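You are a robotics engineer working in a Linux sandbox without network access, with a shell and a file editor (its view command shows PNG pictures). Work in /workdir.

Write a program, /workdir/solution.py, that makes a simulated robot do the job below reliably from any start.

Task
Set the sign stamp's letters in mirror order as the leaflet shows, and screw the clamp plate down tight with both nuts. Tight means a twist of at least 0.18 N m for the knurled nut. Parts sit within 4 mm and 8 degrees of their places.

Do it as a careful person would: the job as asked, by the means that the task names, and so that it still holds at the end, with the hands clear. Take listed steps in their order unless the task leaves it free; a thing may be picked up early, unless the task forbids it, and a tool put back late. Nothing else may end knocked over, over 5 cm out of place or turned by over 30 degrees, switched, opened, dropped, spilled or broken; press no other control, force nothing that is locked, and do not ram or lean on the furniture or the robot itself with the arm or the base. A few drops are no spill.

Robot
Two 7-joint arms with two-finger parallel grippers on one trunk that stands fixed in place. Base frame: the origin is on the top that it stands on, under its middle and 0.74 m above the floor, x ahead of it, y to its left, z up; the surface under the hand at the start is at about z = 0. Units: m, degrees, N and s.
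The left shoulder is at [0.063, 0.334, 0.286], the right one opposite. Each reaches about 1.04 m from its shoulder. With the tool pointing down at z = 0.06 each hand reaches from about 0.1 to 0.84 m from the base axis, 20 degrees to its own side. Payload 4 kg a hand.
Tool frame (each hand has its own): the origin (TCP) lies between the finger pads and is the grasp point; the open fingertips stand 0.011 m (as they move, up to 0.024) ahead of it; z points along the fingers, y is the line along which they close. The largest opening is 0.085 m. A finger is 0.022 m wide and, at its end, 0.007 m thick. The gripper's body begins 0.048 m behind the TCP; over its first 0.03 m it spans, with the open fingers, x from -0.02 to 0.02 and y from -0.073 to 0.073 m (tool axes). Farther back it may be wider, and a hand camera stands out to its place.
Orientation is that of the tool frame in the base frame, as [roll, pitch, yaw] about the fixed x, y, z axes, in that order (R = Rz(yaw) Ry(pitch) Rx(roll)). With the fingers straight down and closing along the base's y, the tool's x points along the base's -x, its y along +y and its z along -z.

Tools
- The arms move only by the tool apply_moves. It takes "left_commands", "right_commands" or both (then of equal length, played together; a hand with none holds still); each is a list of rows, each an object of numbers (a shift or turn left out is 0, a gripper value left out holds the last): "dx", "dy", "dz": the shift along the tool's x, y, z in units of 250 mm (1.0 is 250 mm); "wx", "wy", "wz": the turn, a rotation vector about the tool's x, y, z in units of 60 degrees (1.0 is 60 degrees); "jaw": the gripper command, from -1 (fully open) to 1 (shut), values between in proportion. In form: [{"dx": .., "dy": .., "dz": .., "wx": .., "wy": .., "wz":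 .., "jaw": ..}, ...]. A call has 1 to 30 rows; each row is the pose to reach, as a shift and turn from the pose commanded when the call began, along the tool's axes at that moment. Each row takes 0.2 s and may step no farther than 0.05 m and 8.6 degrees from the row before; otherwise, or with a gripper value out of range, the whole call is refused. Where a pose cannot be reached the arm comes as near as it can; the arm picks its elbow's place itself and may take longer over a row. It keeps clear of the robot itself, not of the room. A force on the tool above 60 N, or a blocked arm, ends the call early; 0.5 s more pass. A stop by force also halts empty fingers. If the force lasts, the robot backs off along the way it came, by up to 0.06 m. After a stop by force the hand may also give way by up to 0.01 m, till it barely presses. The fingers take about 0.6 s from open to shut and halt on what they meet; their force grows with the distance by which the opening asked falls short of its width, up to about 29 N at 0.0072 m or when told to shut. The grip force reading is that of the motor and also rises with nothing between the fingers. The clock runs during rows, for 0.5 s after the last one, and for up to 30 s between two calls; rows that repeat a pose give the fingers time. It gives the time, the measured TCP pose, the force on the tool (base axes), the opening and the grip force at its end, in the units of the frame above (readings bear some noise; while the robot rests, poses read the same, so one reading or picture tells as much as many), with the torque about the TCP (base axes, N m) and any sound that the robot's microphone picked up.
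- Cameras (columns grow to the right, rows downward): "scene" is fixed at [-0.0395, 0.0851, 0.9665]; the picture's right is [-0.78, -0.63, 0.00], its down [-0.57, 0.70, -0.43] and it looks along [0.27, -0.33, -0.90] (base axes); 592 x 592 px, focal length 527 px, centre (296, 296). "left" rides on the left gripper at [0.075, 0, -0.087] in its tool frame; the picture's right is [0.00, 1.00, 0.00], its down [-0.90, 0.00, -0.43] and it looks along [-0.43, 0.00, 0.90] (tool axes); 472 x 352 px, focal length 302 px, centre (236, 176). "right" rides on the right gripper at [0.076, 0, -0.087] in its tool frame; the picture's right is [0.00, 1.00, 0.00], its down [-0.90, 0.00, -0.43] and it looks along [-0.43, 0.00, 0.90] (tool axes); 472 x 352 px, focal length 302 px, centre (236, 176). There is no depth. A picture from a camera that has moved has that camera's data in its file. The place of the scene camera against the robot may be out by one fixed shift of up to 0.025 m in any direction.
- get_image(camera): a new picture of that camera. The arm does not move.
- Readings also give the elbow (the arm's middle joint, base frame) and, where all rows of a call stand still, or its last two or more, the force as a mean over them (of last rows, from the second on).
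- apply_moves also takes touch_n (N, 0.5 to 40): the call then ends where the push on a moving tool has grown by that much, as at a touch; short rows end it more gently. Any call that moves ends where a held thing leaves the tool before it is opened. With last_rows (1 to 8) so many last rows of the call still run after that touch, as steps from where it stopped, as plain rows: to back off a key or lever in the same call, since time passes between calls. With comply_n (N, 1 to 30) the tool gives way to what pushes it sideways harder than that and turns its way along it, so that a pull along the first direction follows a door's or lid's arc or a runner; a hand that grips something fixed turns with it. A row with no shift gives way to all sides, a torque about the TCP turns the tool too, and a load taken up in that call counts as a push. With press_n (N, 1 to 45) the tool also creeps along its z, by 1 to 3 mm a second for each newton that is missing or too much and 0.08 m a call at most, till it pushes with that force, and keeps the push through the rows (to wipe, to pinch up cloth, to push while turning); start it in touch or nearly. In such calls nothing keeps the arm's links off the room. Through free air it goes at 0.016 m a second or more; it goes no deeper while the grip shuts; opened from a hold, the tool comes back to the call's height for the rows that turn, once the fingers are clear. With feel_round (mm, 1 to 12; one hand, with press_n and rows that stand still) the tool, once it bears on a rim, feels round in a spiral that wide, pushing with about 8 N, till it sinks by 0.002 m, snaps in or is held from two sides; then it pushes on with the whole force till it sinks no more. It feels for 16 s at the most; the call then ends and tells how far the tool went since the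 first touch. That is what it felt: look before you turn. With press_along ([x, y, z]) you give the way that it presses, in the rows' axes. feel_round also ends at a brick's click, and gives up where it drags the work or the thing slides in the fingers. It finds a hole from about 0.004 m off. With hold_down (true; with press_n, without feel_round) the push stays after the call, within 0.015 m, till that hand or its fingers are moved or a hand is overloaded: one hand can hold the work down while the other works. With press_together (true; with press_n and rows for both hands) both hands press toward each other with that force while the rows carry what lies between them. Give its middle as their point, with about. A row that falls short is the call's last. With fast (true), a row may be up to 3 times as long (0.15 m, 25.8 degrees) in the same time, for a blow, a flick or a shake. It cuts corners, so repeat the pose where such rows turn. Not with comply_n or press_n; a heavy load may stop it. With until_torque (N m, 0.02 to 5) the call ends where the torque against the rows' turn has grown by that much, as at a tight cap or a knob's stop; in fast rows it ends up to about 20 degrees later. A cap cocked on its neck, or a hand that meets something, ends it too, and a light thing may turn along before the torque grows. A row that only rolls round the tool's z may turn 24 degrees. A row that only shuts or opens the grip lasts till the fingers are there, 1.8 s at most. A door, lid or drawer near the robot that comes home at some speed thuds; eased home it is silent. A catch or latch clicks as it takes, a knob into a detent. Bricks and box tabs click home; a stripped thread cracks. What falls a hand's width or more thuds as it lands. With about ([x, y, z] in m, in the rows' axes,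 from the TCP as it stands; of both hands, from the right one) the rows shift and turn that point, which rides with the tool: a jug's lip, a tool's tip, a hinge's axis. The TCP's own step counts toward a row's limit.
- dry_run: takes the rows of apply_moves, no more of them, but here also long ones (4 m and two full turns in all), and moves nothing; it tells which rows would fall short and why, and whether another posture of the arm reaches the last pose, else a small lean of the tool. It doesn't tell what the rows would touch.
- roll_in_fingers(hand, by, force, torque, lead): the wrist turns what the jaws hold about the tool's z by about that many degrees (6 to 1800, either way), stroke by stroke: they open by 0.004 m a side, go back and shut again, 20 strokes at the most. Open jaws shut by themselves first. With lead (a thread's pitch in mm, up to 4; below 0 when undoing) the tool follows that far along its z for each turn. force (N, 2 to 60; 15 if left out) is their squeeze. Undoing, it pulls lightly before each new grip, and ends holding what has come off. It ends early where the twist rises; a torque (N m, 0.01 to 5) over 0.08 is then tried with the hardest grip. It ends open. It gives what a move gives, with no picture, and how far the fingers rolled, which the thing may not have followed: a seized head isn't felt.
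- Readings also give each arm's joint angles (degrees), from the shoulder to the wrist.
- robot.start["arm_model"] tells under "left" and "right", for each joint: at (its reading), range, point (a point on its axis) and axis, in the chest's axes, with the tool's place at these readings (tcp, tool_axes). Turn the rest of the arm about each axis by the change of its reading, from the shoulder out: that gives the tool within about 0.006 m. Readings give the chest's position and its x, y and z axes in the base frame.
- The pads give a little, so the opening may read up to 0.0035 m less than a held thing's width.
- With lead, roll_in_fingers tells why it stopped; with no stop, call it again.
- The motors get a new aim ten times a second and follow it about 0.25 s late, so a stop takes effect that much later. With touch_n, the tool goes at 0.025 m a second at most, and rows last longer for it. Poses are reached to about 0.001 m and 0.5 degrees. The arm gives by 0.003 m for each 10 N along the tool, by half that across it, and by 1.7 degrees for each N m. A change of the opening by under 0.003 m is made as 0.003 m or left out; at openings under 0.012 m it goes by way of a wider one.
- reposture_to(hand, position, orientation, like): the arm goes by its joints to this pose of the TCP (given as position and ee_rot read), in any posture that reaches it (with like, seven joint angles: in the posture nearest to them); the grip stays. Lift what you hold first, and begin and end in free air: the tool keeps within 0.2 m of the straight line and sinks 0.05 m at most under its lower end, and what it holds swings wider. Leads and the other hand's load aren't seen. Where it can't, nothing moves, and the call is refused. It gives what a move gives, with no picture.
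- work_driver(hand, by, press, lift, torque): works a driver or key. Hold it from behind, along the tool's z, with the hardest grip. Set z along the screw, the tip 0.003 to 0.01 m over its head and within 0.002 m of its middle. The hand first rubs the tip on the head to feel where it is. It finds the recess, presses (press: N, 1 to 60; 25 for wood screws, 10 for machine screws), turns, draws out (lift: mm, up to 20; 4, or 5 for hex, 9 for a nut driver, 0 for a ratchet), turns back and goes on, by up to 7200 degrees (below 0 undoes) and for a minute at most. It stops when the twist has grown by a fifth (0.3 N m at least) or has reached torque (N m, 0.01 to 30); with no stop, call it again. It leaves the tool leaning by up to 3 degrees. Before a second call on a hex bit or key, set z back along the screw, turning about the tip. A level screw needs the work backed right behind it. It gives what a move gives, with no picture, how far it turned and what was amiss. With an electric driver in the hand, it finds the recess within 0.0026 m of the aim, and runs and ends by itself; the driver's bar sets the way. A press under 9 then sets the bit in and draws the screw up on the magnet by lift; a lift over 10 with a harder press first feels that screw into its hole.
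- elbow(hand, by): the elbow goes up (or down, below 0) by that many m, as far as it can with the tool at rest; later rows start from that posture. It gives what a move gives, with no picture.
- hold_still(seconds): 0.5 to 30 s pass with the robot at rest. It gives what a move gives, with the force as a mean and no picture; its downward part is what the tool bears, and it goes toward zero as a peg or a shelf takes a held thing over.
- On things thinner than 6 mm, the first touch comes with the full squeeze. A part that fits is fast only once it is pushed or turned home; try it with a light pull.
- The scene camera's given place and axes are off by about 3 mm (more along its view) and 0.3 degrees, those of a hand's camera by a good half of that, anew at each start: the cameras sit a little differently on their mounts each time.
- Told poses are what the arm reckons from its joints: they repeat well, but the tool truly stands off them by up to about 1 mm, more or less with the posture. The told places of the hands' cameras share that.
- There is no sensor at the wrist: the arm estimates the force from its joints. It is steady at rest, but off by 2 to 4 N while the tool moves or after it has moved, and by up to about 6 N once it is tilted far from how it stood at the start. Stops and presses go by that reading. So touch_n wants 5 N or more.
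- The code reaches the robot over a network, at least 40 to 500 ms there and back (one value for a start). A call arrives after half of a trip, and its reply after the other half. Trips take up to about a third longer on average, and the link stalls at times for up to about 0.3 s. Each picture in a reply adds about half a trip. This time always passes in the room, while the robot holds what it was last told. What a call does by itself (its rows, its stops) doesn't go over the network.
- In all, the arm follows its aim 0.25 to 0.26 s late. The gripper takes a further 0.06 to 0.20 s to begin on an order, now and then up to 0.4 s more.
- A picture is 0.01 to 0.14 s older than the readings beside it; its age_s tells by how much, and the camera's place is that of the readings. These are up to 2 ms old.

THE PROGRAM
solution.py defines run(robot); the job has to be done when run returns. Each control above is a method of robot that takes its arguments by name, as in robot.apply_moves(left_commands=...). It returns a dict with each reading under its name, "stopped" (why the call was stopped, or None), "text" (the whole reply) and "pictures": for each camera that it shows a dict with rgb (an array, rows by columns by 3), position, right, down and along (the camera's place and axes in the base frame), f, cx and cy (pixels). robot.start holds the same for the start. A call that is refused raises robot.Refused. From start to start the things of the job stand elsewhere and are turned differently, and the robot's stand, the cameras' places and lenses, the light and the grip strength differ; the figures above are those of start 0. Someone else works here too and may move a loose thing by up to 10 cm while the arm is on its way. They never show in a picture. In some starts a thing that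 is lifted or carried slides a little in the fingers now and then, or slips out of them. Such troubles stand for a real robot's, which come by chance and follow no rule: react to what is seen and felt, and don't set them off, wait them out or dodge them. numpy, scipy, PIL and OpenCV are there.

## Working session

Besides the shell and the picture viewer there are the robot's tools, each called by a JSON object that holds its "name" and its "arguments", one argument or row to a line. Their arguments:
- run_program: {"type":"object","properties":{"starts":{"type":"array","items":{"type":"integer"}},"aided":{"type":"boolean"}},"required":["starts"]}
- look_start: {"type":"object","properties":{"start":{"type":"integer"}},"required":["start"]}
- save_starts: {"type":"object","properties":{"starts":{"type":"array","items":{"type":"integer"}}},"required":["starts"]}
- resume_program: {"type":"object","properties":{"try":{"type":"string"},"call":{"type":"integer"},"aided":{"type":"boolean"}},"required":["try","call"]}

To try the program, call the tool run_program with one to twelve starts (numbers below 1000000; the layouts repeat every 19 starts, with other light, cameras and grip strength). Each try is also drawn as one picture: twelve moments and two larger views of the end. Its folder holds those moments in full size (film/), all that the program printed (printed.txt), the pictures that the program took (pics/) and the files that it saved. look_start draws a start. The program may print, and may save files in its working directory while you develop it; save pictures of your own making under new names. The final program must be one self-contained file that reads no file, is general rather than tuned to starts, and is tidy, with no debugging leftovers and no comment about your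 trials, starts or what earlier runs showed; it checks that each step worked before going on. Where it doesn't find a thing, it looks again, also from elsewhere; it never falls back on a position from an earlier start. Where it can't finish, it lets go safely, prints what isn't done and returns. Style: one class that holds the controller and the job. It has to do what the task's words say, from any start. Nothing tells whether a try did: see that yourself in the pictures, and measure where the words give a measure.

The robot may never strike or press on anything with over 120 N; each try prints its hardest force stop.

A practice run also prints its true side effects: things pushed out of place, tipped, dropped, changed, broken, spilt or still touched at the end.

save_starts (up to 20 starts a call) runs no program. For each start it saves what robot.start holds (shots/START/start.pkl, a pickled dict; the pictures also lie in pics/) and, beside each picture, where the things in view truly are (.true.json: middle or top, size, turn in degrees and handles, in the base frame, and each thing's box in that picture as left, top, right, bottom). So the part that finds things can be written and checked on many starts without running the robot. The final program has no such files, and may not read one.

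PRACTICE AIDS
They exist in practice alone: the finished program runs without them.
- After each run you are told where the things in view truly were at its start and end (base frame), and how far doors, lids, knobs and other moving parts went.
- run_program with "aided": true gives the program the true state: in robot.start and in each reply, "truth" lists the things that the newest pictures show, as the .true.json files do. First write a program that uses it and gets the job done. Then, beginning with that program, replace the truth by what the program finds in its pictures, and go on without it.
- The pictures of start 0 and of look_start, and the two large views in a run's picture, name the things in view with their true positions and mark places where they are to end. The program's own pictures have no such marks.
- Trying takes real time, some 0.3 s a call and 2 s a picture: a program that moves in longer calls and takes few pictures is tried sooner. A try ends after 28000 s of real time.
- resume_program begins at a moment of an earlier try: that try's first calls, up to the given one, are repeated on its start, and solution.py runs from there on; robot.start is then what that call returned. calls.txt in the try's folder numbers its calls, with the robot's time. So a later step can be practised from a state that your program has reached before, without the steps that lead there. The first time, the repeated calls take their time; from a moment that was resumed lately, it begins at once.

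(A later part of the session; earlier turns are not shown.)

```bash
cd /workdir; wc -l src/*; cat src/00_head.py src/10_control.py
```

```text
   204 src/00_head.py
   122 src/10_control.py
   243 src/20_plan.py
   211 src/30_look.py
   236 src/35_find.py
   204 src/37_track.py
   255 src/40_grasp.py
   429 src/50_job.py
  1904 total
"""Sets the letters of a sign stamp in mirror order and screws the clamp plate down with both nuts.

Lengths are in metres and angles in degrees. A pose is a 4 x 4 matrix. The frame of a part has its
origin in the middle of its underside; on the bed and on a stamp, x runs along the row of letters
and y towards their heads.
"""
import collections
import contextlib
import itertools
from types import SimpleNamespace

import cv2
import numpy as np
from numpy.linalg import inv, norm
from scipy import ndimage
from scipy.spatial.transform import Rotation


def turn(axis, degrees):
    """Poses that turn about the x, y or z axis."""
    angle = np.radians(np.asarray(degrees, float))
    i, j = {"x": (1, 2), "y": (2, 0), "z": (0, 1)}[axis]
    pose = np.tile(np.eye(4), angle.shape + (1, 1))
    pose[..., i, i] = pose[..., j, j] = np.cos(angle)
    pose[..., j, i], pose[..., i, j] = np.sin(angle), -np.sin(angle)
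    return pose


def shift(x=0.0, y=0.0, z=0.0):
    pose = np.eye(4)
    pose[:3, 3] = x, y, z
    return pose


def flat(x, y, yaw, z=0.0):
    return shift(x, y, z) @ turn("z", yaw)


def from_vector(vector):
    """The pose with this shift and this rotation vector."""
    pose = shift(*vector[:3])
    pose[:3, :3] = Rotation.from_rotvec(np.radians(vector[3:])).as_matrix()
    return pose


def to_vector(pose):
    spin = np.degrees(Rotation.from_matrix(pose[..., :3, :3]).as_rotvec())
    return np.concatenate([pose[..., :3, 3], spin], axis=-1)


def carry(pose, points):
    """Points given in the frame of a pose (or of many), told in the frame around it."""
    return np.asarray(points, float) @ np.swapaxes(pose[..., :3, :3], -1, -2) + pose[..., None, :3, 3]


def yaw_of(pose):
    return np.degrees(np.arctan2(pose[1, 0], pose[0, 0]))


def lean_of(pose):
    """How far the z axis stands off the vertical."""
    return np.degrees(np.arccos(np.clip(pose[2, 2], -1, 1)))


def apart(first, second):
    """The level distance between two poses."""
    return norm(first[:2, 3] - second[:2, 3])


def wrap(degrees):
    return (degrees + 180) % 360 - 180


def unit(vector):
    return vector / (norm(vector) + 1e-12)


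def level(distance, degrees):
    """The spread, in six freedoms, of a thing that can only slide and turn on a level top."""
    return [distance, distance, 0, 0, 0, degrees]


def oblong(length, width, y=0.0):
    return np.array([(-1, -1), (1, -1), (1, 1), (-1, 1)]) * [length / 2, width / 2] + [0, y]


def circle(radius, count):
    return radius * turn("z", np.arange(count) * 360 / count)[:, :2, 0]


def corners_of(boxes):
    return np.array([carry(pose, np.array(list(itertools.product((-1, 1), repeat=3))) * half) for pose, half in boxes])


def box(x, y, z):
    """A box from its three spans, as its pose and its half sizes."""
    spans = np.array([x, y, z], float)
    return shift(*spans.mean(axis=1)), abs(spans[:, 1] - spans[:, 0]) / 2


# What the leaflet shows, from left to right as seen from above; the upper row comes first.
ROWS = ((0.021, ("G", "N", "I", "R", "P", "S")), (-0.021, ("daisy", "R", "I", "A", "F", "daisy")))
SAME_UPSIDE_DOWN = ("I", "N", "daisy")

# The parts.
STAMP_WIDTH, STAMP_DEPTH, STAMP_BODY, STAMP_TOP = 0.0196, 0.022, 0.035, 0.037
FOOT_DEPTH, FOOT_TOP = 0.030, 0.007
BED_LENGTH, BED_WIDTH, BED_TOP = 0.244, 0.090, 0.0184
POCKET_LENGTH, POCKET_WIDTH, POCKET_FLOOR = 0.1214, 0.031, 0.012
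ROW_GAP = 0.0018  # the room beside a stamp that is lowered into its row
STUD_X, STUD_TOP, STUD_RADIUS = 0.100, 0.037, 0.003
PLATE_LENGTH, PLATE_WIDTH, PLATE_THICK = 0.232, 0.082, 0.006
WINDOW_LENGTH, WINDOW_WIDTH = 0.126, 0.024
BAR_GRIP = 0.016  # from the plate's middle to half way between an edge and the far side of the bar between the windows
PLATE_ON_REST, PLATE_ON_BED = 0.014, POCKET_FLOOR + FOOT_TOP
NUT_RADIUS, NUT_THICK, NUT_BORE, KNURL = 0.013, 0.010, 0.0036, 45.0
NUT_SEAT = PLATE_ON_BED + PLATE_THICK
LEAFLET_WIDTH, LEAFLET_LENGTH, LEAFLET_LEAN, WALL_BEHIND = 0.42, 0.33, 25.0, 0.185


def block(length, width, bottom, top, x=0.0, y=0.0):
    return box((x - length / 2, x + length / 2), (y - width / 2, y + width / 2), (bottom, top))


SOLIDS = {
    "stamp": [block(STAMP_WIDTH, FOOT_DEPTH, 0, FOOT_TOP), block(STAMP_WIDTH, STAMP_DEPTH, 0, STAMP_TOP)],
    "nut": [(turn("z", a) @ shift(z=NUT_THICK / 2), np.array([0.012, 0.005, NUT_THICK / 2])) for a in (0, 45, 90, 135)],
    "bed": [block(BED_LENGTH, BED_WIDTH, 0, BED_TOP)] + [block(0.006, 0.006, 0, STUD_TOP, x) for x in (-STUD_X, STUD_X)],
    "plate": [block(PLATE_LENGTH, PLATE_WIDTH, 0, PLATE_THICK)],
    "rest": [block(0.012, 0.09, 0, PLATE_ON_REST, x) for x in (-0.078, 0.078)] + [block(0.168, 0.014, 0, PLATE_ON_REST)],
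    "leaflet": [(turn("x", -LEAFLET_LEAN) @ shift(0, 0.04, LEAFLET_LENGTH / 2),
                 np.array([LEAFLET_WIDTH / 2 + 0.04, 0.04, LEAFLET_LENGTH / 2])),
                box((-1, 1), (WALL_BEHIND, WALL_BEHIND + 0.3), (0, 1.5))],
}

OPAQUE = {
    "stamp": [block(STAMP_WIDTH, FOOT_DEPTH, 0, FOOT_TOP), block(STAMP_WIDTH, STAMP_DEPTH, 0, STAMP_BODY)],
    "nut": [(pose, half - 0.0005) for pose, half in SOLIDS["nut"]],
    "plate": [block(PLATE_LENGTH, width, 0, PLATE_THICK, 0, y) for width, y in ((0.008, -0.037), (0.018, 0), (0.008, 0.037))]
    + [block(0.053, PLATE_WIDTH, 0, PLATE_THICK, x) for x in (-0.0895, 0.0895)],
}
GLYPH_BOX = block(0.016, 0.018, STAMP_BODY, STAMP_TOP)
MIDDLE = {"stamp": 0.018, "nut": NUT_THICK / 2, "plate": PLATE_THICK / 2}

# The ways in which a small part can lie, each with the turn about the vertical after which it looks the same.
LIES = {"stamp": [(np.eye(4), 180), (turn("y", 90), 360), (turn("x", 98), 360), (turn("x", 180), 180)],
        "nut": [(np.eye(4), 1), (turn("x", 90), 180)]}

# The axes along which a small part can be gripped, each with the height on the part at which it is gripped.
AXES = {"stamp": [((1, 0, 0), 0.029), ((0, 1, 0), 0.029), ((0, 0, 1), STAMP_TOP / 2)],
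        "nut": [((x, y, 0), NUT_THICK / 2) for x, y in circle(1, 12)[:6]]}

# How the large parts are sought: the height of the map, the colours that speak for them, and weighted oblongs (length, width, y).
PATTERNS = {
    "bed": (BED_TOP, {"bright": 1, "dark": 0.4}, [(2, BED_LENGTH, BED_WIDTH, 0), (-1, BED_LENGTH + 0.036, BED_WIDTH + 0.03, 0)]),
    "plate": (PLATE_THICK, {"dark": 1, "bright": 0.3, "wood": -0.7},
              [(2, PLATE_LENGTH, PLATE_WIDTH, 0), (-1, PLATE_LENGTH + 0.036, PLATE_WIDTH + 0.03, 0)]
              + [(-2, WINDOW_LENGTH, WINDOW_WIDTH, y) for y, _ in ROWS]),
    "leaflet": (0.0, {"paper": 1}, [(2, LEAFLET_WIDTH, 0.016, 0.008), (-1, LEAFLET_WIDTH + 0.04, 0.036, -0.002)]),
}

# The outlines of the raised glyphs as seen from above, as x, y pairs in tenths of a millimetre.
GLYPHS = {
    "A": ["-20 89 -79 -89 -45 -89 -31 -44 31 -44 45 -89 79 -89 20 89",
          "22 -16 -22 -16 0 55"],
    "F": ["-65 89 -65 60 28 60 28 5 -62 5 -62 -24 28 -24 28 -89 64 -89 64 89"],
    "G": ["12 88 -22 89 -44 82 -64 68 -74 46 -44 36 -36 50 -22 58 6 60 28 50 41 32 46 0 42 -26 26 -51 6 -60 -22 -58 "
          "-46 -45 -46 -24 -9 -24 -9 4 -80 4 -79 -60 -58 -76 -28 -88 2 -90 34 -82 56 -66 73 -38 79 -4 76 26 66 54 52 71 "
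          "36 82"],
    "I": ["-18 -89 18 -89 18 89 -18 89"],
    "N": ["-75 -89 -38 -89 43 40 43 -89 75 -89 75 89 38 89 -43 -40 -43 89 -75 89"],
    "P": ["-58 76 -72 56 -75 28 -68 4 -56 -12 -34 -24 -10 -27 35 -27 35 -89 70 -89 70 89 -16 89 -40 85",
          "35 60 35 3 -16 3 -33 15 -38 33 -31 51 -12 60"],
    "R": ["78 89 -20 89 -46 82 -62 68 -70 46 -68 20 -54 -4 -34 -17 -77 -89 -38 -89 2 -22 43 -22 43 -89 78 -89",
          "-30 50 -16 59 43 59 43 8 -16 9 -30 20 -34 35"],
    "S": ["-44 82 -62 64 -66 46 -36 42 -20 59 8 62 26 57 33 44 22 29 -36 11 -56 2 -70 -14 -74 -34 -69 -62 -50 -80 "
          "-18 -89 26 -88 54 -76 67 -61 74 -42 44 -36 28 -55 2 -62 -20 -59 -38 -48 -39 -34 -22 -20 28 -6 56 8 67 30 "
          "66 54 56 70 38 83 10 89 -14 89"],
    "daisy": ["50 -29 69 -22 79 0 69 22 50 29 54 48 40 68 15 71 0 58 -15 71 -40 68 -54 48 -50 29 -69 22 -79 0 -69 -22 "
              "-50 -29 -54 -48 -40 -68 -15 -71 0 -58 15 -71 40 -68 54 -48"],
}
PATCH_STEP = 0.0009  # the size of a pixel in the small pictures by which glyphs are told apart
SHARP = 0.0009  # the size of a pixel on a thing, under which a picture is good enough to take the thing by

# The robot.
SIDE = {"left": 1.0, "right": -1.0}
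SHOULDER = {hand: np.array([0.06, 0.33 * side, 0.286]) for hand, side in SIDE.items()}
UPPER_ARM, FOREARM, WRIST_TO_TCP, FULL_OPENING = 0.4208, 0.3143, 0.3095, 0.085
WRIST_REACH, ROLL_RANGE = (0.252, 0.722), 176.0
MAST_BOX = box((-0.09, 0.073), (-0.025, 0.025), (0.06, 0.096))
MAST_RODS = [((0, 0, -0.03), (0, 0, 0.02), 0.05), ((0, 0, 0.02), (0, 0, 0.1), 0.033), ((0, 0, 0.1), (-0.185, 0, 0.7), 0.02)]
DOWN = turn("x", 180)  # the tool points down, with its camera on the +x side
CRUISE, TALLEST = 0.34, 0.3  # the TCP's height in unknown air, and that of the tallest thing on the table
UPRIGHT = 0.309  # the wrist's distance from the arm's base at which, at that height, the upper arm stands upright
HOVER = {"stamp": 0.06, "nut": 0.07, "plate": 0.1}  # how far back a hand stands to look at a thing before taking it
NUT_OPENING, STROKE = 0.035, 112.5  # the opening between strokes on a nut, and the turn of one stroke
PAD = 0.012  # how far the middle of the pads lies ahead of the TCP
TOUCH = 6.0  # the push, in N, that counts as a touch
MOST_CALLS = 1150  # the job is given up after so many calls to the robot
LOOKOUTS = ((-72, 0.22), (-45, 0.36), (-15, 0.36), (25, 0.28), (75, 0.18))  # bearings, outwards from ahead, and distances from an arm's base

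# The map of free air.
MAP_CORNER, MAP_SHAPE, MAP_CELL = np.array([-0.2, -0.75, 0.0]), (80, 120, 32), 0.0125
MAP_POINTS = MAP_CORNER + (np.moveaxis(np.indices(MAP_SHAPE), 0, -1) + 0.5) * MAP_CELL


class SignStamp:
    """Drives both arms, finds the parts with the hand cameras and does the job."""

    def __init__(self, robot):
        self.robot = robot
        self.state, self.calls = robot.start, 0
        self.random, self.numbers = np.random.default_rng(0), itertools.count()
        self.aim = {hand: self.tool(hand) for hand in SIDE}  # the poses last commanded, from which rows count
        self.doubt = {hand: 1.0 for hand in SIDE}  # the share of the next miss that is put down to an error in the aim
        self.mount = {hand: np.eye(4) for hand in SIDE}  # from each camera's told pose to its true one
        self.table_tint = {}
        self.outlines, self.bank = {}, None
        self.things = []  # each has a kind, a pose and a state: loose, stray (lying anyhow), held, set (in a slot), fixed or gone
        self.bed = self.plate = self.leaflet = None
        self.slots = list(self.places())
        self.held = {hand: None for hand in SIDE}
        self.spill = None  # where a thing went missing, till that place has been looked at
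        self.wary = False  # whether a thing has ever gone missing, so that parts may lie anyhow
        self.unchecked = False  # whether the bed is due for an inspection
        self.seen_free = np.zeros(MAP_SHAPE, bool)
        self.explained = np.zeros(MAP_SHAPE[:2], bool)
        self.roomy = [shoulder[:2] + point for shoulder in SHOULDER.values() for point in circle(0.08, 8)]
        self.clutter = None
        self.parked, self.calibrated = set(), set()
        self.barred = []  # hovers that turned out to be of no use
        self.misses = []  # places at which a thing could not be taken
        self.latest = None  # the picture taken since the last move, if any

    # ---------------------------------------------------------------- control

    def call(self, control, **arguments):
        self.calls += 1
        if self.calls == MOST_CALLS:
            raise RuntimeError("too much went wrong")
        return getattr(self.robot, control)(**arguments)

    def tool(self, hand):
        pose = shift(*self.state[hand + "_position"])
        pose[:3, :3] = Rotation.from_euler("xyz", self.state[hand + "_ee_rot"], degrees=True).as_matrix()
        return pose

    def opening(self, hand):
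        return self.state[hand + "_gripper_width"]

    def rows(self, hand, poses):
        """Tool poses as the robot's rows, with turns that run on smoothly past half a circle."""
        steps = to_vector(inv(self.aim[hand]) @ np.asarray(poses))
        for before, spin in zip(steps[:, 3:], steps[1:, 3:]):
            other_way = spin * (1 - 360 / max(norm(spin), 1e-6))
            if norm(other_way - before) < norm(spin - before):
                spin[:] = other_way
        steps /= [0.25] * 3 + [60] * 3
        return [dict(zip(("dx", "dy", "dz", "wx", "wy", "wz"), step.tolist())) for step in steps]

    def play(self, hand, poses, opening=None, **options):
        """Runs the tool through poses; gives the reason if it did not get to the last."""
        self.parked.discard(hand)
        self.latest = None
        for first in range(0, len(poses), 30):
            part = poses[first:first + 30]
            rows = self.rows(hand, part)
            if opening is not None:
                rows = [dict(row, jaw=float(np.clip(1 - 2 * opening / FULL_OPENING, -1, 1))) for row in rows]
            self.state = self.call("apply_moves", **{hand + "_commands": rows}, **options)
            reason = self.state["stopped"] or next((key for key in self.state if "out of reach" in key), None)
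            self.note_aim(hand, part[-1], reason or "press_n" in options, len(part) > 1 and not options and opening != 0)
            if reason:
                return reason
        return None

    def note_aim(self, hand, goal, astray, in_air):
        """Keeps the commanded pose after a move. It is taken from the readings after a stop, and drawn towards them in free air."""
        miss, share = to_vector(inv(goal) @ self.tool(hand)), 0.0
        if astray or norm(miss[:3]) > 0.006 or norm(miss[3:]) > 3:
            share = self.doubt[hand] = 1.0
        elif in_air:
            share, self.doubt[hand] = self.doubt[hand], max(self.doubt[hand] / 2, 0.3)
        self.aim[hand] = goal @ from_vector(miss * share)

    @staticmethod
    def line(start, goal, stride):
        vector = to_vector(inv(start) @ goal)
        count = int(max(norm(vector[:3]) / stride, norm(vector[3:]) / 7)) + 1
        return np.array([start @ from_vector(vector * (k + 1) / count) for k in range(count)])

    def straight(self, hand, goal, stride=0.025, **options):
        return self.play(hand, self.line(self.aim[hand], goal, stride), **options)

    def lift(self, hand, height, **options):
        return self.straight(hand, shift(z=height) @ self.aim[hand], **options)

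    def set_jaw(self, hand, opening):
        self.play(hand, [self.aim[hand]], opening)

    def can_follow(self, hand, poses):
        """Asks the robot whether its arm gets through these poses."""
        picks = np.unique(np.linspace(0, len(poses) - 1, 30).round().astype(int))
        try:
            reply = self.call("dry_run", **{hand + "_commands": self.rows(hand, np.asarray(poses)[picks])})
        except self.robot.Refused:
            return False
        return not any("fall short" in key for key in reply)

    def reposture(self, hand, pose):
        """Goes by the joints to a pose where the tool stands already, with the elbow straight up."""
        orientation = Rotation.from_matrix(pose[:3, :3]).as_euler("xyz", degrees=True)
        try:
            self.state = self.call("reposture_to", hand=hand, position=pose[:3, 3].tolist(), orientation=orientation.tolist(),
                                   like=self.joints_for(hand, pose).tolist())
        except self.robot.Refused:
            return False
        self.note_aim(hand, pose, True, False)
        return not self.state["stopped"]

    def raise_elbow(self, hand, allowed):
        """Puts the elbow up again if it has strayed sideways by more than allowed."""
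        bearing = self.to_polar(hand, self.tool(hand))[0]
        if abs((self.state[hand + "_elbow"] - SHOULDER[hand]) @ turn("z", bearing)[:3, 1]) > allowed:
            with contextlib.suppress(self.robot.Refused):
                self.state = self.call("elbow", hand=hand, by=0.3)
```

```bash
cd /workdir; cat src/20_plan.py; cat dev/dbg.py
```

```text
    # ---------------------------------------------------------------- reach and clearance

    @staticmethod
    def joints_for(hand, pose):
        """The joint angles that give a tool pose with the elbow straight up."""
        mirror = np.diag([1, SIDE[hand], 1, 1])
        pose = mirror @ pose @ mirror
        x, y, z = pose[:3, 3] - WRIST_TO_TCP * pose[:3, 2] - SHOULDER["left"]
        bend = np.arccos(np.clip((x * x + y * y + z * z - UPPER_ARM ** 2 - FOREARM ** 2) / (2 * UPPER_ARM * FOREARM), -1, 1))
        pitch = np.arctan2(np.hypot(x, y), z) - np.arctan2(FOREARM * np.sin(bend), UPPER_ARM + FOREARM * np.cos(bend))
        swing, pitch, bend = np.degrees([np.arctan2(y, x), pitch, bend])
        wrist = turn("y", -pitch - bend) @ turn("z", -swing) @ pose @ turn("z", 180)
        twist = (np.degrees(np.arctan2(wrist[1, 2], wrist[0, 2])) + 90) % 180 - 90
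        wrist = turn("z", -twist) @ wrist
        nod, roll = np.degrees([np.arctan2(wrist[0, 2], wrist[2, 2]), np.arctan2(wrist[1, 0], wrist[1, 1])])
        return np.array([-swing, pitch, 0, bend, twist, nod, roll])

    @staticmethod
    def to_polar(hand, pose):
        """A tool pose as the wrist's bearing and distance from the arm's base, the height, the roll and two leans."""
        x, y, _ = pose[:3, 3] - WRIST_TO_TCP * pose[:3, 2] - SHOULDER[hand]
        bearing = np.degrees(np.arctan2(y, x))
        local = turn("z", -bearing) @ pose @ DOWN
        axis = np.cross([0, 0, 1], local[:3, 2])
        lean = axis / max(norm(axis), 1e-9) * lean_of(local)
        roll = yaw_of(from_vector(np.r_[0, 0, 0, -lean]) @ local)
        return np.array([bearing, np.hypot(x, y), pose[2, 3], roll, lean[0], lean[1]])

    @staticmethod
    def from_polar(hand, polar):
        bearing, radius, height, roll = np.moveaxis(np.atleast_2d(polar)[:, :4], 1, 0)
        lean = np.tile(np.eye(4), (len(roll), 1, 1))
        lean[:, :3, :3] = Rotation.from_rotvec(np.radians(np.c_[np.atleast_2d(polar)[:, 4:], 0 * roll])).as_matrix()
        swing = turn("z", bearing)
        poses = swing @ lean @ turn("z", roll) @ DOWN
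        poses[:, :3, 3] = SHOULDER[hand] + radius[:, None] * swing[:, :3, 0] + WRIST_TO_TCP * poses[:, :3, 2]
        poses[:, 2, 3] = height
        return poses

    @staticmethod
    def in_reach(hand, poses):
        distance = norm(poses[:, :3, 3] - WRIST_TO_TCP * poses[:, :3, 2] - SHOULDER[hand], axis=1)
        return bool(np.all((distance > WRIST_REACH[0]) & (distance < WRIST_REACH[1])))

    def attainable(self, hand, poses):
        """Whether the arm's joints allow a short straight move through these poses."""
        if not self.in_reach(hand, poses):
            return False
        joints = self.joints_for(hand, poses[-1])
        return abs(joints[0]) < 150 and abs(joints[5]) < 112 and abs(self.to_polar(hand, poses[-1])[3]) < ROLL_RANGE

    @staticmethod
    def fingertip(opening):
        """How far the fingertips stand ahead of the TCP."""
        return 0.011 + np.sqrt(0.057 ** 2 - (min(opening, FULL_OPENING) / 2 - 0.0046) ** 2) - 0.043

    def lowest_finger(self, pose, opening):
        """The height of the fingers' lowest corner at a tool pose."""
        return carry(pose, np.c_[oblong(0.022, opening + 0.014), np.full(4, self.fingertip(opening))])[:, 2].min()

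    def hand_balls(self, opening):
        """Balls (x, y, z, radius) in the tool frame that together cover the hand."""
        tip, inner = self.fingertip(opening), opening / 2
        balls = [(0, 0, -0.066, 0.024), (0, 0, -0.1, 0.04), (0, 0, -0.13, 0.042), (0.05, 0, -0.115, 0.018), (0.079, 0, -0.1, 0.023)]
        balls += [(0, 0, z, 0.048) for z in (-0.17, -0.21, -0.25, -0.29)]
        balls += [(0.056, y, -0.17, 0.027) for y in (-0.026, 0, 0.026)]
        for side in (-1, 1):
            balls += [(x, side * (inner + 0.0035), tip - 0.004, 0.004) for x in (-0.007, 0, 0.007)]
            balls += [(x, side * (inner + 0.005), tip - z, 0.006) for x in (-0.005, 0.005) for z in (0.013, 0.024)]
            balls += [(x, side * (inner + 0.009), tip - 0.037, 0.01) for x in (-0.005, 0.005)]
            balls += [(x, side * (inner + 0.018), tip - 0.055, 0.014) for x in (-0.006, 0.006)]
            balls += [(0, side * (0.4 * inner + 0.04), -0.062, 0.016), (0, side * 0.052, -0.088, 0.016)]
        return np.array(balls)

    @staticmethod
    def load_balls(kind, grip):
        if kind == "stamp":
            balls = [(x, y, 0.005, 0.006) for x in (-0.005, 0.005) for y in (-0.01, 0.01)] + [(0, 0, z, 0.013) for z in (0.015, 0.026)]
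        elif kind == "nut":
            balls = [(0.008 * np.cos(a), 0.008 * np.sin(a), 0.005, 0.005) for a in np.arange(6) * np.pi / 3]
        else:
            balls = [(x, y, 0.008, 0.008) for x in np.linspace(-0.108, 0.108, 12) for y in (-0.033, -0.011, 0.011, 0.033)]
        balls = np.array(balls)
        return np.c_[carry(grip, balls[:, :3]), balls[:, 3]]

    def pose_of(self, thing):
        if thing.state == "held":
            return self.tool(thing.hand) @ thing.grip
        return self.bed.pose @ thing.slot.place if thing.state == "set" else thing.pose

    def solids(self, things):
        return [(self.pose_of(thing) @ pose, half) for thing in things for pose, half in SOLIDS[thing.kind]]

    def opaque(self, things):
        return [(self.pose_of(thing) @ pose, half) for thing in things for pose, half in OPAQUE[thing.kind]]

    def rods(self, hand, moving):
        """The mast, both arm bases and the other arm, as rods with round ends; for a later move, only a parked arm counts."""
        rods = list(MAST_RODS)
        for shoulder in SHOULDER.values():
            rods += [(shoulder * [1, 1, 0], shoulder, 0.054), (shoulder - [0, 0, 0.02], shoulder, 0.08)]
        other = self.other(hand)
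        if moving or other in self.parked:
            pose, elbow = self.tool(other), self.state[other + "_elbow"]
            wrist = pose[:3, 3] - WRIST_TO_TCP * pose[:3, 2]
            rods += [(SHOULDER[other], elbow, 0.065), (elbow, wrist, 0.065), (wrist, pose[:3, 3] - 0.06 * pose[:3, 2], 0.095)]
        return rods

    @staticmethod
    def other(hand):
        return "left" if hand == "right" else "right"

    def gaps(self, hand, poses, balls, ignore=(), moving=False):
        """For each tool pose, the least gap between the balls and everything known to stand about.

        The small balls, of fingertips and loads, may come down to the table. Unrecognised clutter is known only by
        a generous hull, so a slight overlap with it still counts as a small gap.
        """
        points, radii = carry(np.asarray(poses), balls[:, :3]), balls[:, 3]
        low, high = points.min(axis=(0, 1)) - 0.09, points.max(axis=(0, 1)) + 0.09
        gap = np.minimum(points[..., 2] - radii + 0.012 * (radii < 0.0135), 0.04)
        about = [thing for thing in self.things if thing.state not in ("held", "gone") and not any(thing is one for one in ignore)]
        for pose, half in self.solids(about) + [MAST_BOX]:
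            if norm(np.clip(pose[:3, 3], low, high) - pose[:3, 3]) < norm(half):
                beyond = abs((points - pose[:3, 3]) @ pose[:3, :3]) - half
                gap = np.minimum(gap, norm(np.maximum(beyond, 0), axis=-1) + np.minimum(beyond.max(axis=-1), 0) - radii)
        for start, end, radius in self.rods(hand, moving):
            offset, axis = points - start, np.subtract(end, start)
            along = np.clip(offset @ axis / (axis @ axis), 0, 1)
            gap = np.minimum(gap, norm(offset - along[..., None] * axis, axis=-1) - radius - radii)
        if self.clutter is not None:
            cells = np.moveaxis((points - MAP_CORNER) / MAP_CELL - 0.5, -1, 0)
            free = ndimage.map_coordinates(self.clutter, cells, order=1, mode="nearest") - radii
            gap = np.minimum(gap, np.maximum(free, 0.003 + 0.06 * free))
        return gap.min(axis=1)

    # ---------------------------------------------------------------- travel

    def sweep(self, hand, stops):
        """Poses, one a row, that swing about the arm's base through stops in polar form."""
        poses = []
        for start, end in zip(stops, stops[1:]):
            probe = self.from_polar(hand, np.linspace(start, end, 9))
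            steps = to_vector(inv(probe[:-1]) @ probe[1:])
            count = int(8 * max(norm(steps[:, :3], axis=1).max() / 0.044, norm(steps[:, 3:], axis=1).max() / 8.0)) + 1
            poses.extend(self.from_polar(hand, np.linspace(start, end, count + 1)[1:]))
        return np.array(poses)

    def routes(self, hand, goal, opening):
        """Ways to the goal that keep the hand and its load clear, the shorter and safer first."""
        here, load = self.tool(hand), self.held[hand]
        start, end = self.to_polar(hand, here), self.to_polar(hand, goal)
        wound = -SIDE[hand] * self.state[hand + "_joint angles"][6]
        if abs(start[3]) > 140 and abs(wound) > 60 and start[3] * wound < 0:
            start[3] += 360 * np.sign(wound)
        balls = np.vstack([self.hand_balls(width) for width in {self.opening(hand), opening or self.opening(hand)}]
                          + ([self.load_balls(load.kind, load.grip)] if load else []))
        ends = self.gaps(hand, [here, goal], balls, moving=True) - 0.002
        detours = [[start, end]]
        for size in np.linspace(0.15, 1, 90):
            vias = np.array([start, end]) + np.sort(self.random.uniform(-0.6, 0.6, 2)).clip(0)[::-1, None] * np.array([end - start, start - end])
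            vias += size * self.random.uniform(-1, 1, (2, 6)) * [18, 0.14, 0, 50, 0, 0]
            vias[:, 2] += size * self.random.uniform(0, 0.25)
            vias[:, 3] = vias[:, 3].clip(-ROLL_RANGE, ROLL_RANGE)
            vias[:, 4:] *= self.random.uniform(1 - size, 1)
            detours.append([start, *vias, end])
        tight = []
        for stops in detours:
            poses = self.sweep(hand, stops)
            if self.in_reach(hand, poses[len(poses) // 8:]):
                probes = np.concatenate([poses, (poses + np.concatenate([[here], poses[:-1]])) / 2])
                gaps = self.gaps(hand, probes, balls, moving=True)
                wanted = [gap + 0.1 * norm(probes[:, :3, 3] - pose[:3, 3], axis=1) for gap, pose in zip(ends, (here, goal))]
                lack = (np.min(wanted, axis=0).clip(max=0.011) - gaps).max()
                if lack <= 0:
                    yield poses
                elif gaps.min() > min(0.001, *ends):
                    tight.append((lack, poses))
        yield from (poses for _, poses in sorted(tight, key=lambda way: way[0]))

    def cramped(self, hand):
        """Whether a straying elbow might meet the wall behind the leaflet."""
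        return self.leaflet is None or WALL_BEHIND - carry(inv(self.leaflet.pose), [SHOULDER[hand]])[0, 1] < UPPER_ARM + 0.03

    def travel(self, hand, goal, opening=None, onward=None):
        """Takes the hand through free air to the goal, provided that it could go straight on from there to onward."""
        if self.other(hand) not in self.parked:
            self.park(self.other(hand))
        return self.fly(hand, goal, opening, onward)

    def fly(self, hand, goal, opening=None, onward=None):
        wound = onward is not None and abs(self.state[hand + "_joint angles"][2]) > 80
        poses = None if wound else self.route(hand, goal, opening, onward)
        if poses is None:
            load = self.held[hand]
            self.unwind(hand)
            if load and not self.holds(hand):
                return False
            poses = self.route(hand, goal, opening, onward)
        return poses is not None and self.follow(hand, poses, opening)

    def route(self, hand, goal, opening=None, onward=None):
        """A clear way to the goal that the arm can follow, if there is one."""
        self.raise_elbow(hand, 0.06 if self.cramped(hand) else 0.2)
        for poses in itertools.islice(self.routes(hand, goal, opening), 2):
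            if self.can_follow(hand, poses if onward is None else [*poses, onward]):
                return poses
        return None

    def follow(self, hand, poses, opening=None):
        """Runs along a route leg by leg, and puts the elbow up again between the legs."""
        allowed, leg = (0.06, 7) if self.cramped(hand) else (0.2, 29)
        for first in range(0, len(poses), leg):
            if self.play(hand, [*poses[first:first + leg], poses[first:first + leg][-1]], opening):
                return False
            self.raise_elbow(hand, allowed)
        return True

    def high_poses(self, hand, bearings, radii):
        """The few roomiest of these poses in the high air, the earlier named first."""
        roll, balls = np.clip(self.to_polar(hand, self.tool(hand))[3], -100, 100), self.hand_balls(FULL_OPENING)
        poses = [self.from_polar(hand, [bearing, radius, CRUISE, spin, 0, 0])[0]
                 for bearing in bearings for radius in radii for spin in (roll, 0, 100, -100)]
        return sorted(poses, key=lambda pose: -min(self.gaps(hand, [pose], balls)[0], 0.02))[:6]

    def unwind(self, hand):
        """Takes the hand to where the upper arm stands upright; there the shoulder can turn back without moving the rest."""
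        bearing = self.to_polar(hand, self.tool(hand))[0]
        for pose in self.high_poses(hand, bearing + np.array([0, 25, -25, 50, -50]), [UPRIGHT]):
            poses = self.route(hand, pose)
            if poses is not None:
                if self.follow(hand, poses):
                    self.raise_elbow(hand, 0.02)
                    self.reposture(hand, pose)
                return

    def park(self, hand):
        """Stands a hand high on its own side, out of the other's way."""
        for pose in self.high_poses(hand, SIDE[hand] * np.array([45, 70, 100, 15, -15]), [UPRIGHT, 0.17]):
            if self.fly(hand, pose):
                break
        self.parked.add(hand)


import pickle, time, traceback
np.set_printoptions(precision=2, suppress=True, linewidth=250)
def fmt(w):
    if isinstance(w,np.ndarray): return str(w.round(4 if abs(w).max()<1 else 2).tolist()) if w.shape!=(4,4) else 'P(%.4f %.4f %.4f y%.1f l%.1f)'%(*w[:3,3],yaw_of(w),min(lean_of(w),180-lean_of(w)))
    if isinstance(w,(float,np.floating)): return '%.4g'%w
    if isinstance(w,SimpleNamespace): return 'view%d'%w.number if hasattr(w,'told') else 'way(%s %s %s)'%(w.hand,fmt(w.thing),fmt(w.grasp)) if hasattr(w,'hover') else w.name if hasattr(w,'name') else '%s:%s:%s'%(w.kind,w.glyph,w.state)
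    if isinstance(w,(list,tuple)): return '['+' '.join(map(fmt,w[:6]))+']'
    return '' if callable(w) else str(w)
class Dev(SignStamp):
    def __init__(s,robot):
        s.log=open('log.txt','w'); s.depth=0; s.pics=[]; s.snaps={}; super().__init__(robot)
    def trace(s,*w):
        s.log.write('%3d %6.1f %s%s\n'%(s.robot.n,s.state['t'],' '*s.depth,' '.join(map(fmt,w)))); s.log.flush()
    def view_of(s,cam,p):
        v=super().view_of(cam,p)
        q=dict(p); q['rgb']=cv2.imencode('.png',p['rgb'])[1]
        s.pics.append(dict(q,truth=s.robot.last_truth() if hasattr(s.robot,'last_truth') else None,hand=cam,number=v.number,state={k:x for k,x in s.state.items() if k not in('pictures','truth','text','arm_model')},mount=dict(s.mount),tint=dict(s.table_tint),things=[{k:x for k,x in vars(t).items() if k!='sights'} for t in s.things if t.state!='gone']))
        return v
    def play(s,h,poses,opening=None,**o):
        r=super().play(h,poses,opening,**o)
        if r or set(o)-{'until_torque'}: 
            e=to_vector(inv(poses[-1])@s.tool(h))*[1e3,1e3,1e3,1,1,1]
            s.trace('play',h,len(poses),o,'err',e.round(1),'F',np.array(s.state[h+'_force']),'w',s.opening(h),r or '',{k:v for k,v in s.state.items() if not k.startswith(('left','right','chest')) and k not in('t','text','pictures','stopped','truth')} or '')
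        return r
    def measure_grip(s,view,h):
        g=s.held[h].grip; r=super().measure_grip(view,h); l=s.held[h]
        s.trace('grip',view,r,(to_vector(inv(g)@l.grip)*[1e3,1e3,1e3,1,1,1]).round(1),'sup',s.last); return r
    def measure_bed(s,view):
        g=s.bed.pose; r=super().measure_bed(view)
        s.trace('bed',view,r,(to_vector(inv(g)@s.bed.pose)*[1e3,1e3,1e3,1,1,1]).round(1)[[0,1,5]],'sup',s.last); return r
    def fit(s,*a,**k):
        r=super().fit(*a,**k); s.last=r[1:]; return r
    def observe(s,h):
        v=super().observe(h); s.trace('observe',h,v,''.join(sorted((t.glyph or t.kind.lower())[0] for t in s.known())),*['STRAY %s %s n%d s%.2f f%.2f'%(t.kind,np.r_[s.middle(t.kind,t.pose).round(3),round(lean_of(t.pose))].tolist(),len(t.sights),t.support,t.filled) for t in s.known(state=('stray',))]); return v
    def calibrate(s,h):
        super().calibrate(h); s.trace('mount',h,(to_vector(s.mount[h])*[1e3,1e3,1e3,1,1,1]).round(2),s.last,s.bed and s.bed.pose)
    def raise_elbow(s,h,a):
        t=s.state['t']; j=s.state[h+'_joint angles']; T=s.tool(h); super().raise_elbow(h,a)
        if s.state['t']>t: s.trace('elbow',h,'dt',s.state['t']-t,j[2],'->',s.state[h+'_joint angles'][2],'moved',norm(s.tool(h)[:3,3]-T[:3,3]),s.state['stopped'] or '')
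    def can_follow(s,h,p):
        r=super().can_follow(h,p)
        if not r: s.trace('DRY FAIL',h,s.to_polar(h,s.tool(h)),s.to_polar(h,p[-1]))
        return r
    def step(s):
        import zlib
        d={k:v for k,v in vars(s).items() if k not in('robot','log','pics','state','bank','outlines','clutter','latest','snaps','numbers')}
        d['seen_free']=np.packbits(d['seen_free']); d['next']=len(s.pics); d['latest_n']=s.latest and s.latest.number; d['t']=s.state['t']
        s.snaps[s.robot.n]=zlib.compress(pickle.dumps(d),1); s.trace('STEP')
        return super().step()
    def restore(s,run,call):
        import zlib
        d=pickle.loads(zlib.decompress(pickle.load(open(f'/workdir/runs/{run}/snaps.pkl','rb'))[call]))
        d['seen_free']=np.unpackbits(d['seen_free']).reshape(MAP_SHAPE)>0
        vars(s).update(d); s.numbers=itertools.count(1000); s.robot.n=call
        for x in s.slots: x.tries=min(x.tries,2)
        s.chart(s.look('left'))
    def fly(s,h,goal,*a,**k):
        r=super().fly(h,goal,*a,**k)
        if not r: s.trace('FLY FAIL',h,goal)
        return r
def wrapped(name):
    def f(s,*a,**k):
        s.trace(name,*a); s.depth+=1
        try: r=getattr(SignStamp,name)(s,*a,**k)
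        finally: s.depth-=1
        if r is False: s.trace('FAILED',name)
        return r
    return f
for n in 'take put_aside park survey unwind reposture feel_in forget seat_stamp seat_plate seat_nut turn_down inspect look_round close_row unset withdraw nudge'.split(): setattr(Dev,n,wrapped(n))
class Tap:
    def __init__(s,r): s.r=r; s.t=r.start.get('truth'); s.n=0; s.sounds=[]
    def last_truth(s): return s.t
    def __getattr__(s,k):
        f=getattr(s.r,k)
        if k in('start','Refused'): return f
        def g(*a,**kw):
            s.n+=1; r=f(*a,**kw); s.t=r.get('truth') or s.t
            for line in r['text'].splitlines():
                if any(w in line for w in('sound','thud','crack','click','heard')): s.job.trace('SOUND',line[:200])
            return r
        return g
def run(robot):
    robot=Tap(robot); s=robot.job=Dev(robot); c=time.process_time()
    try: s.run(); print('end t',s.state['t'],'cpu %.0f'%(time.process_time()-c))
    except Exception: s.trace(traceback.format_exc()); print(traceback.format_exc()[-600:])
    finally: pickle.dump(s.pics,open('views.pkl','wb')); pickle.dump(s.snaps,open('snaps.pkl','wb'))
```

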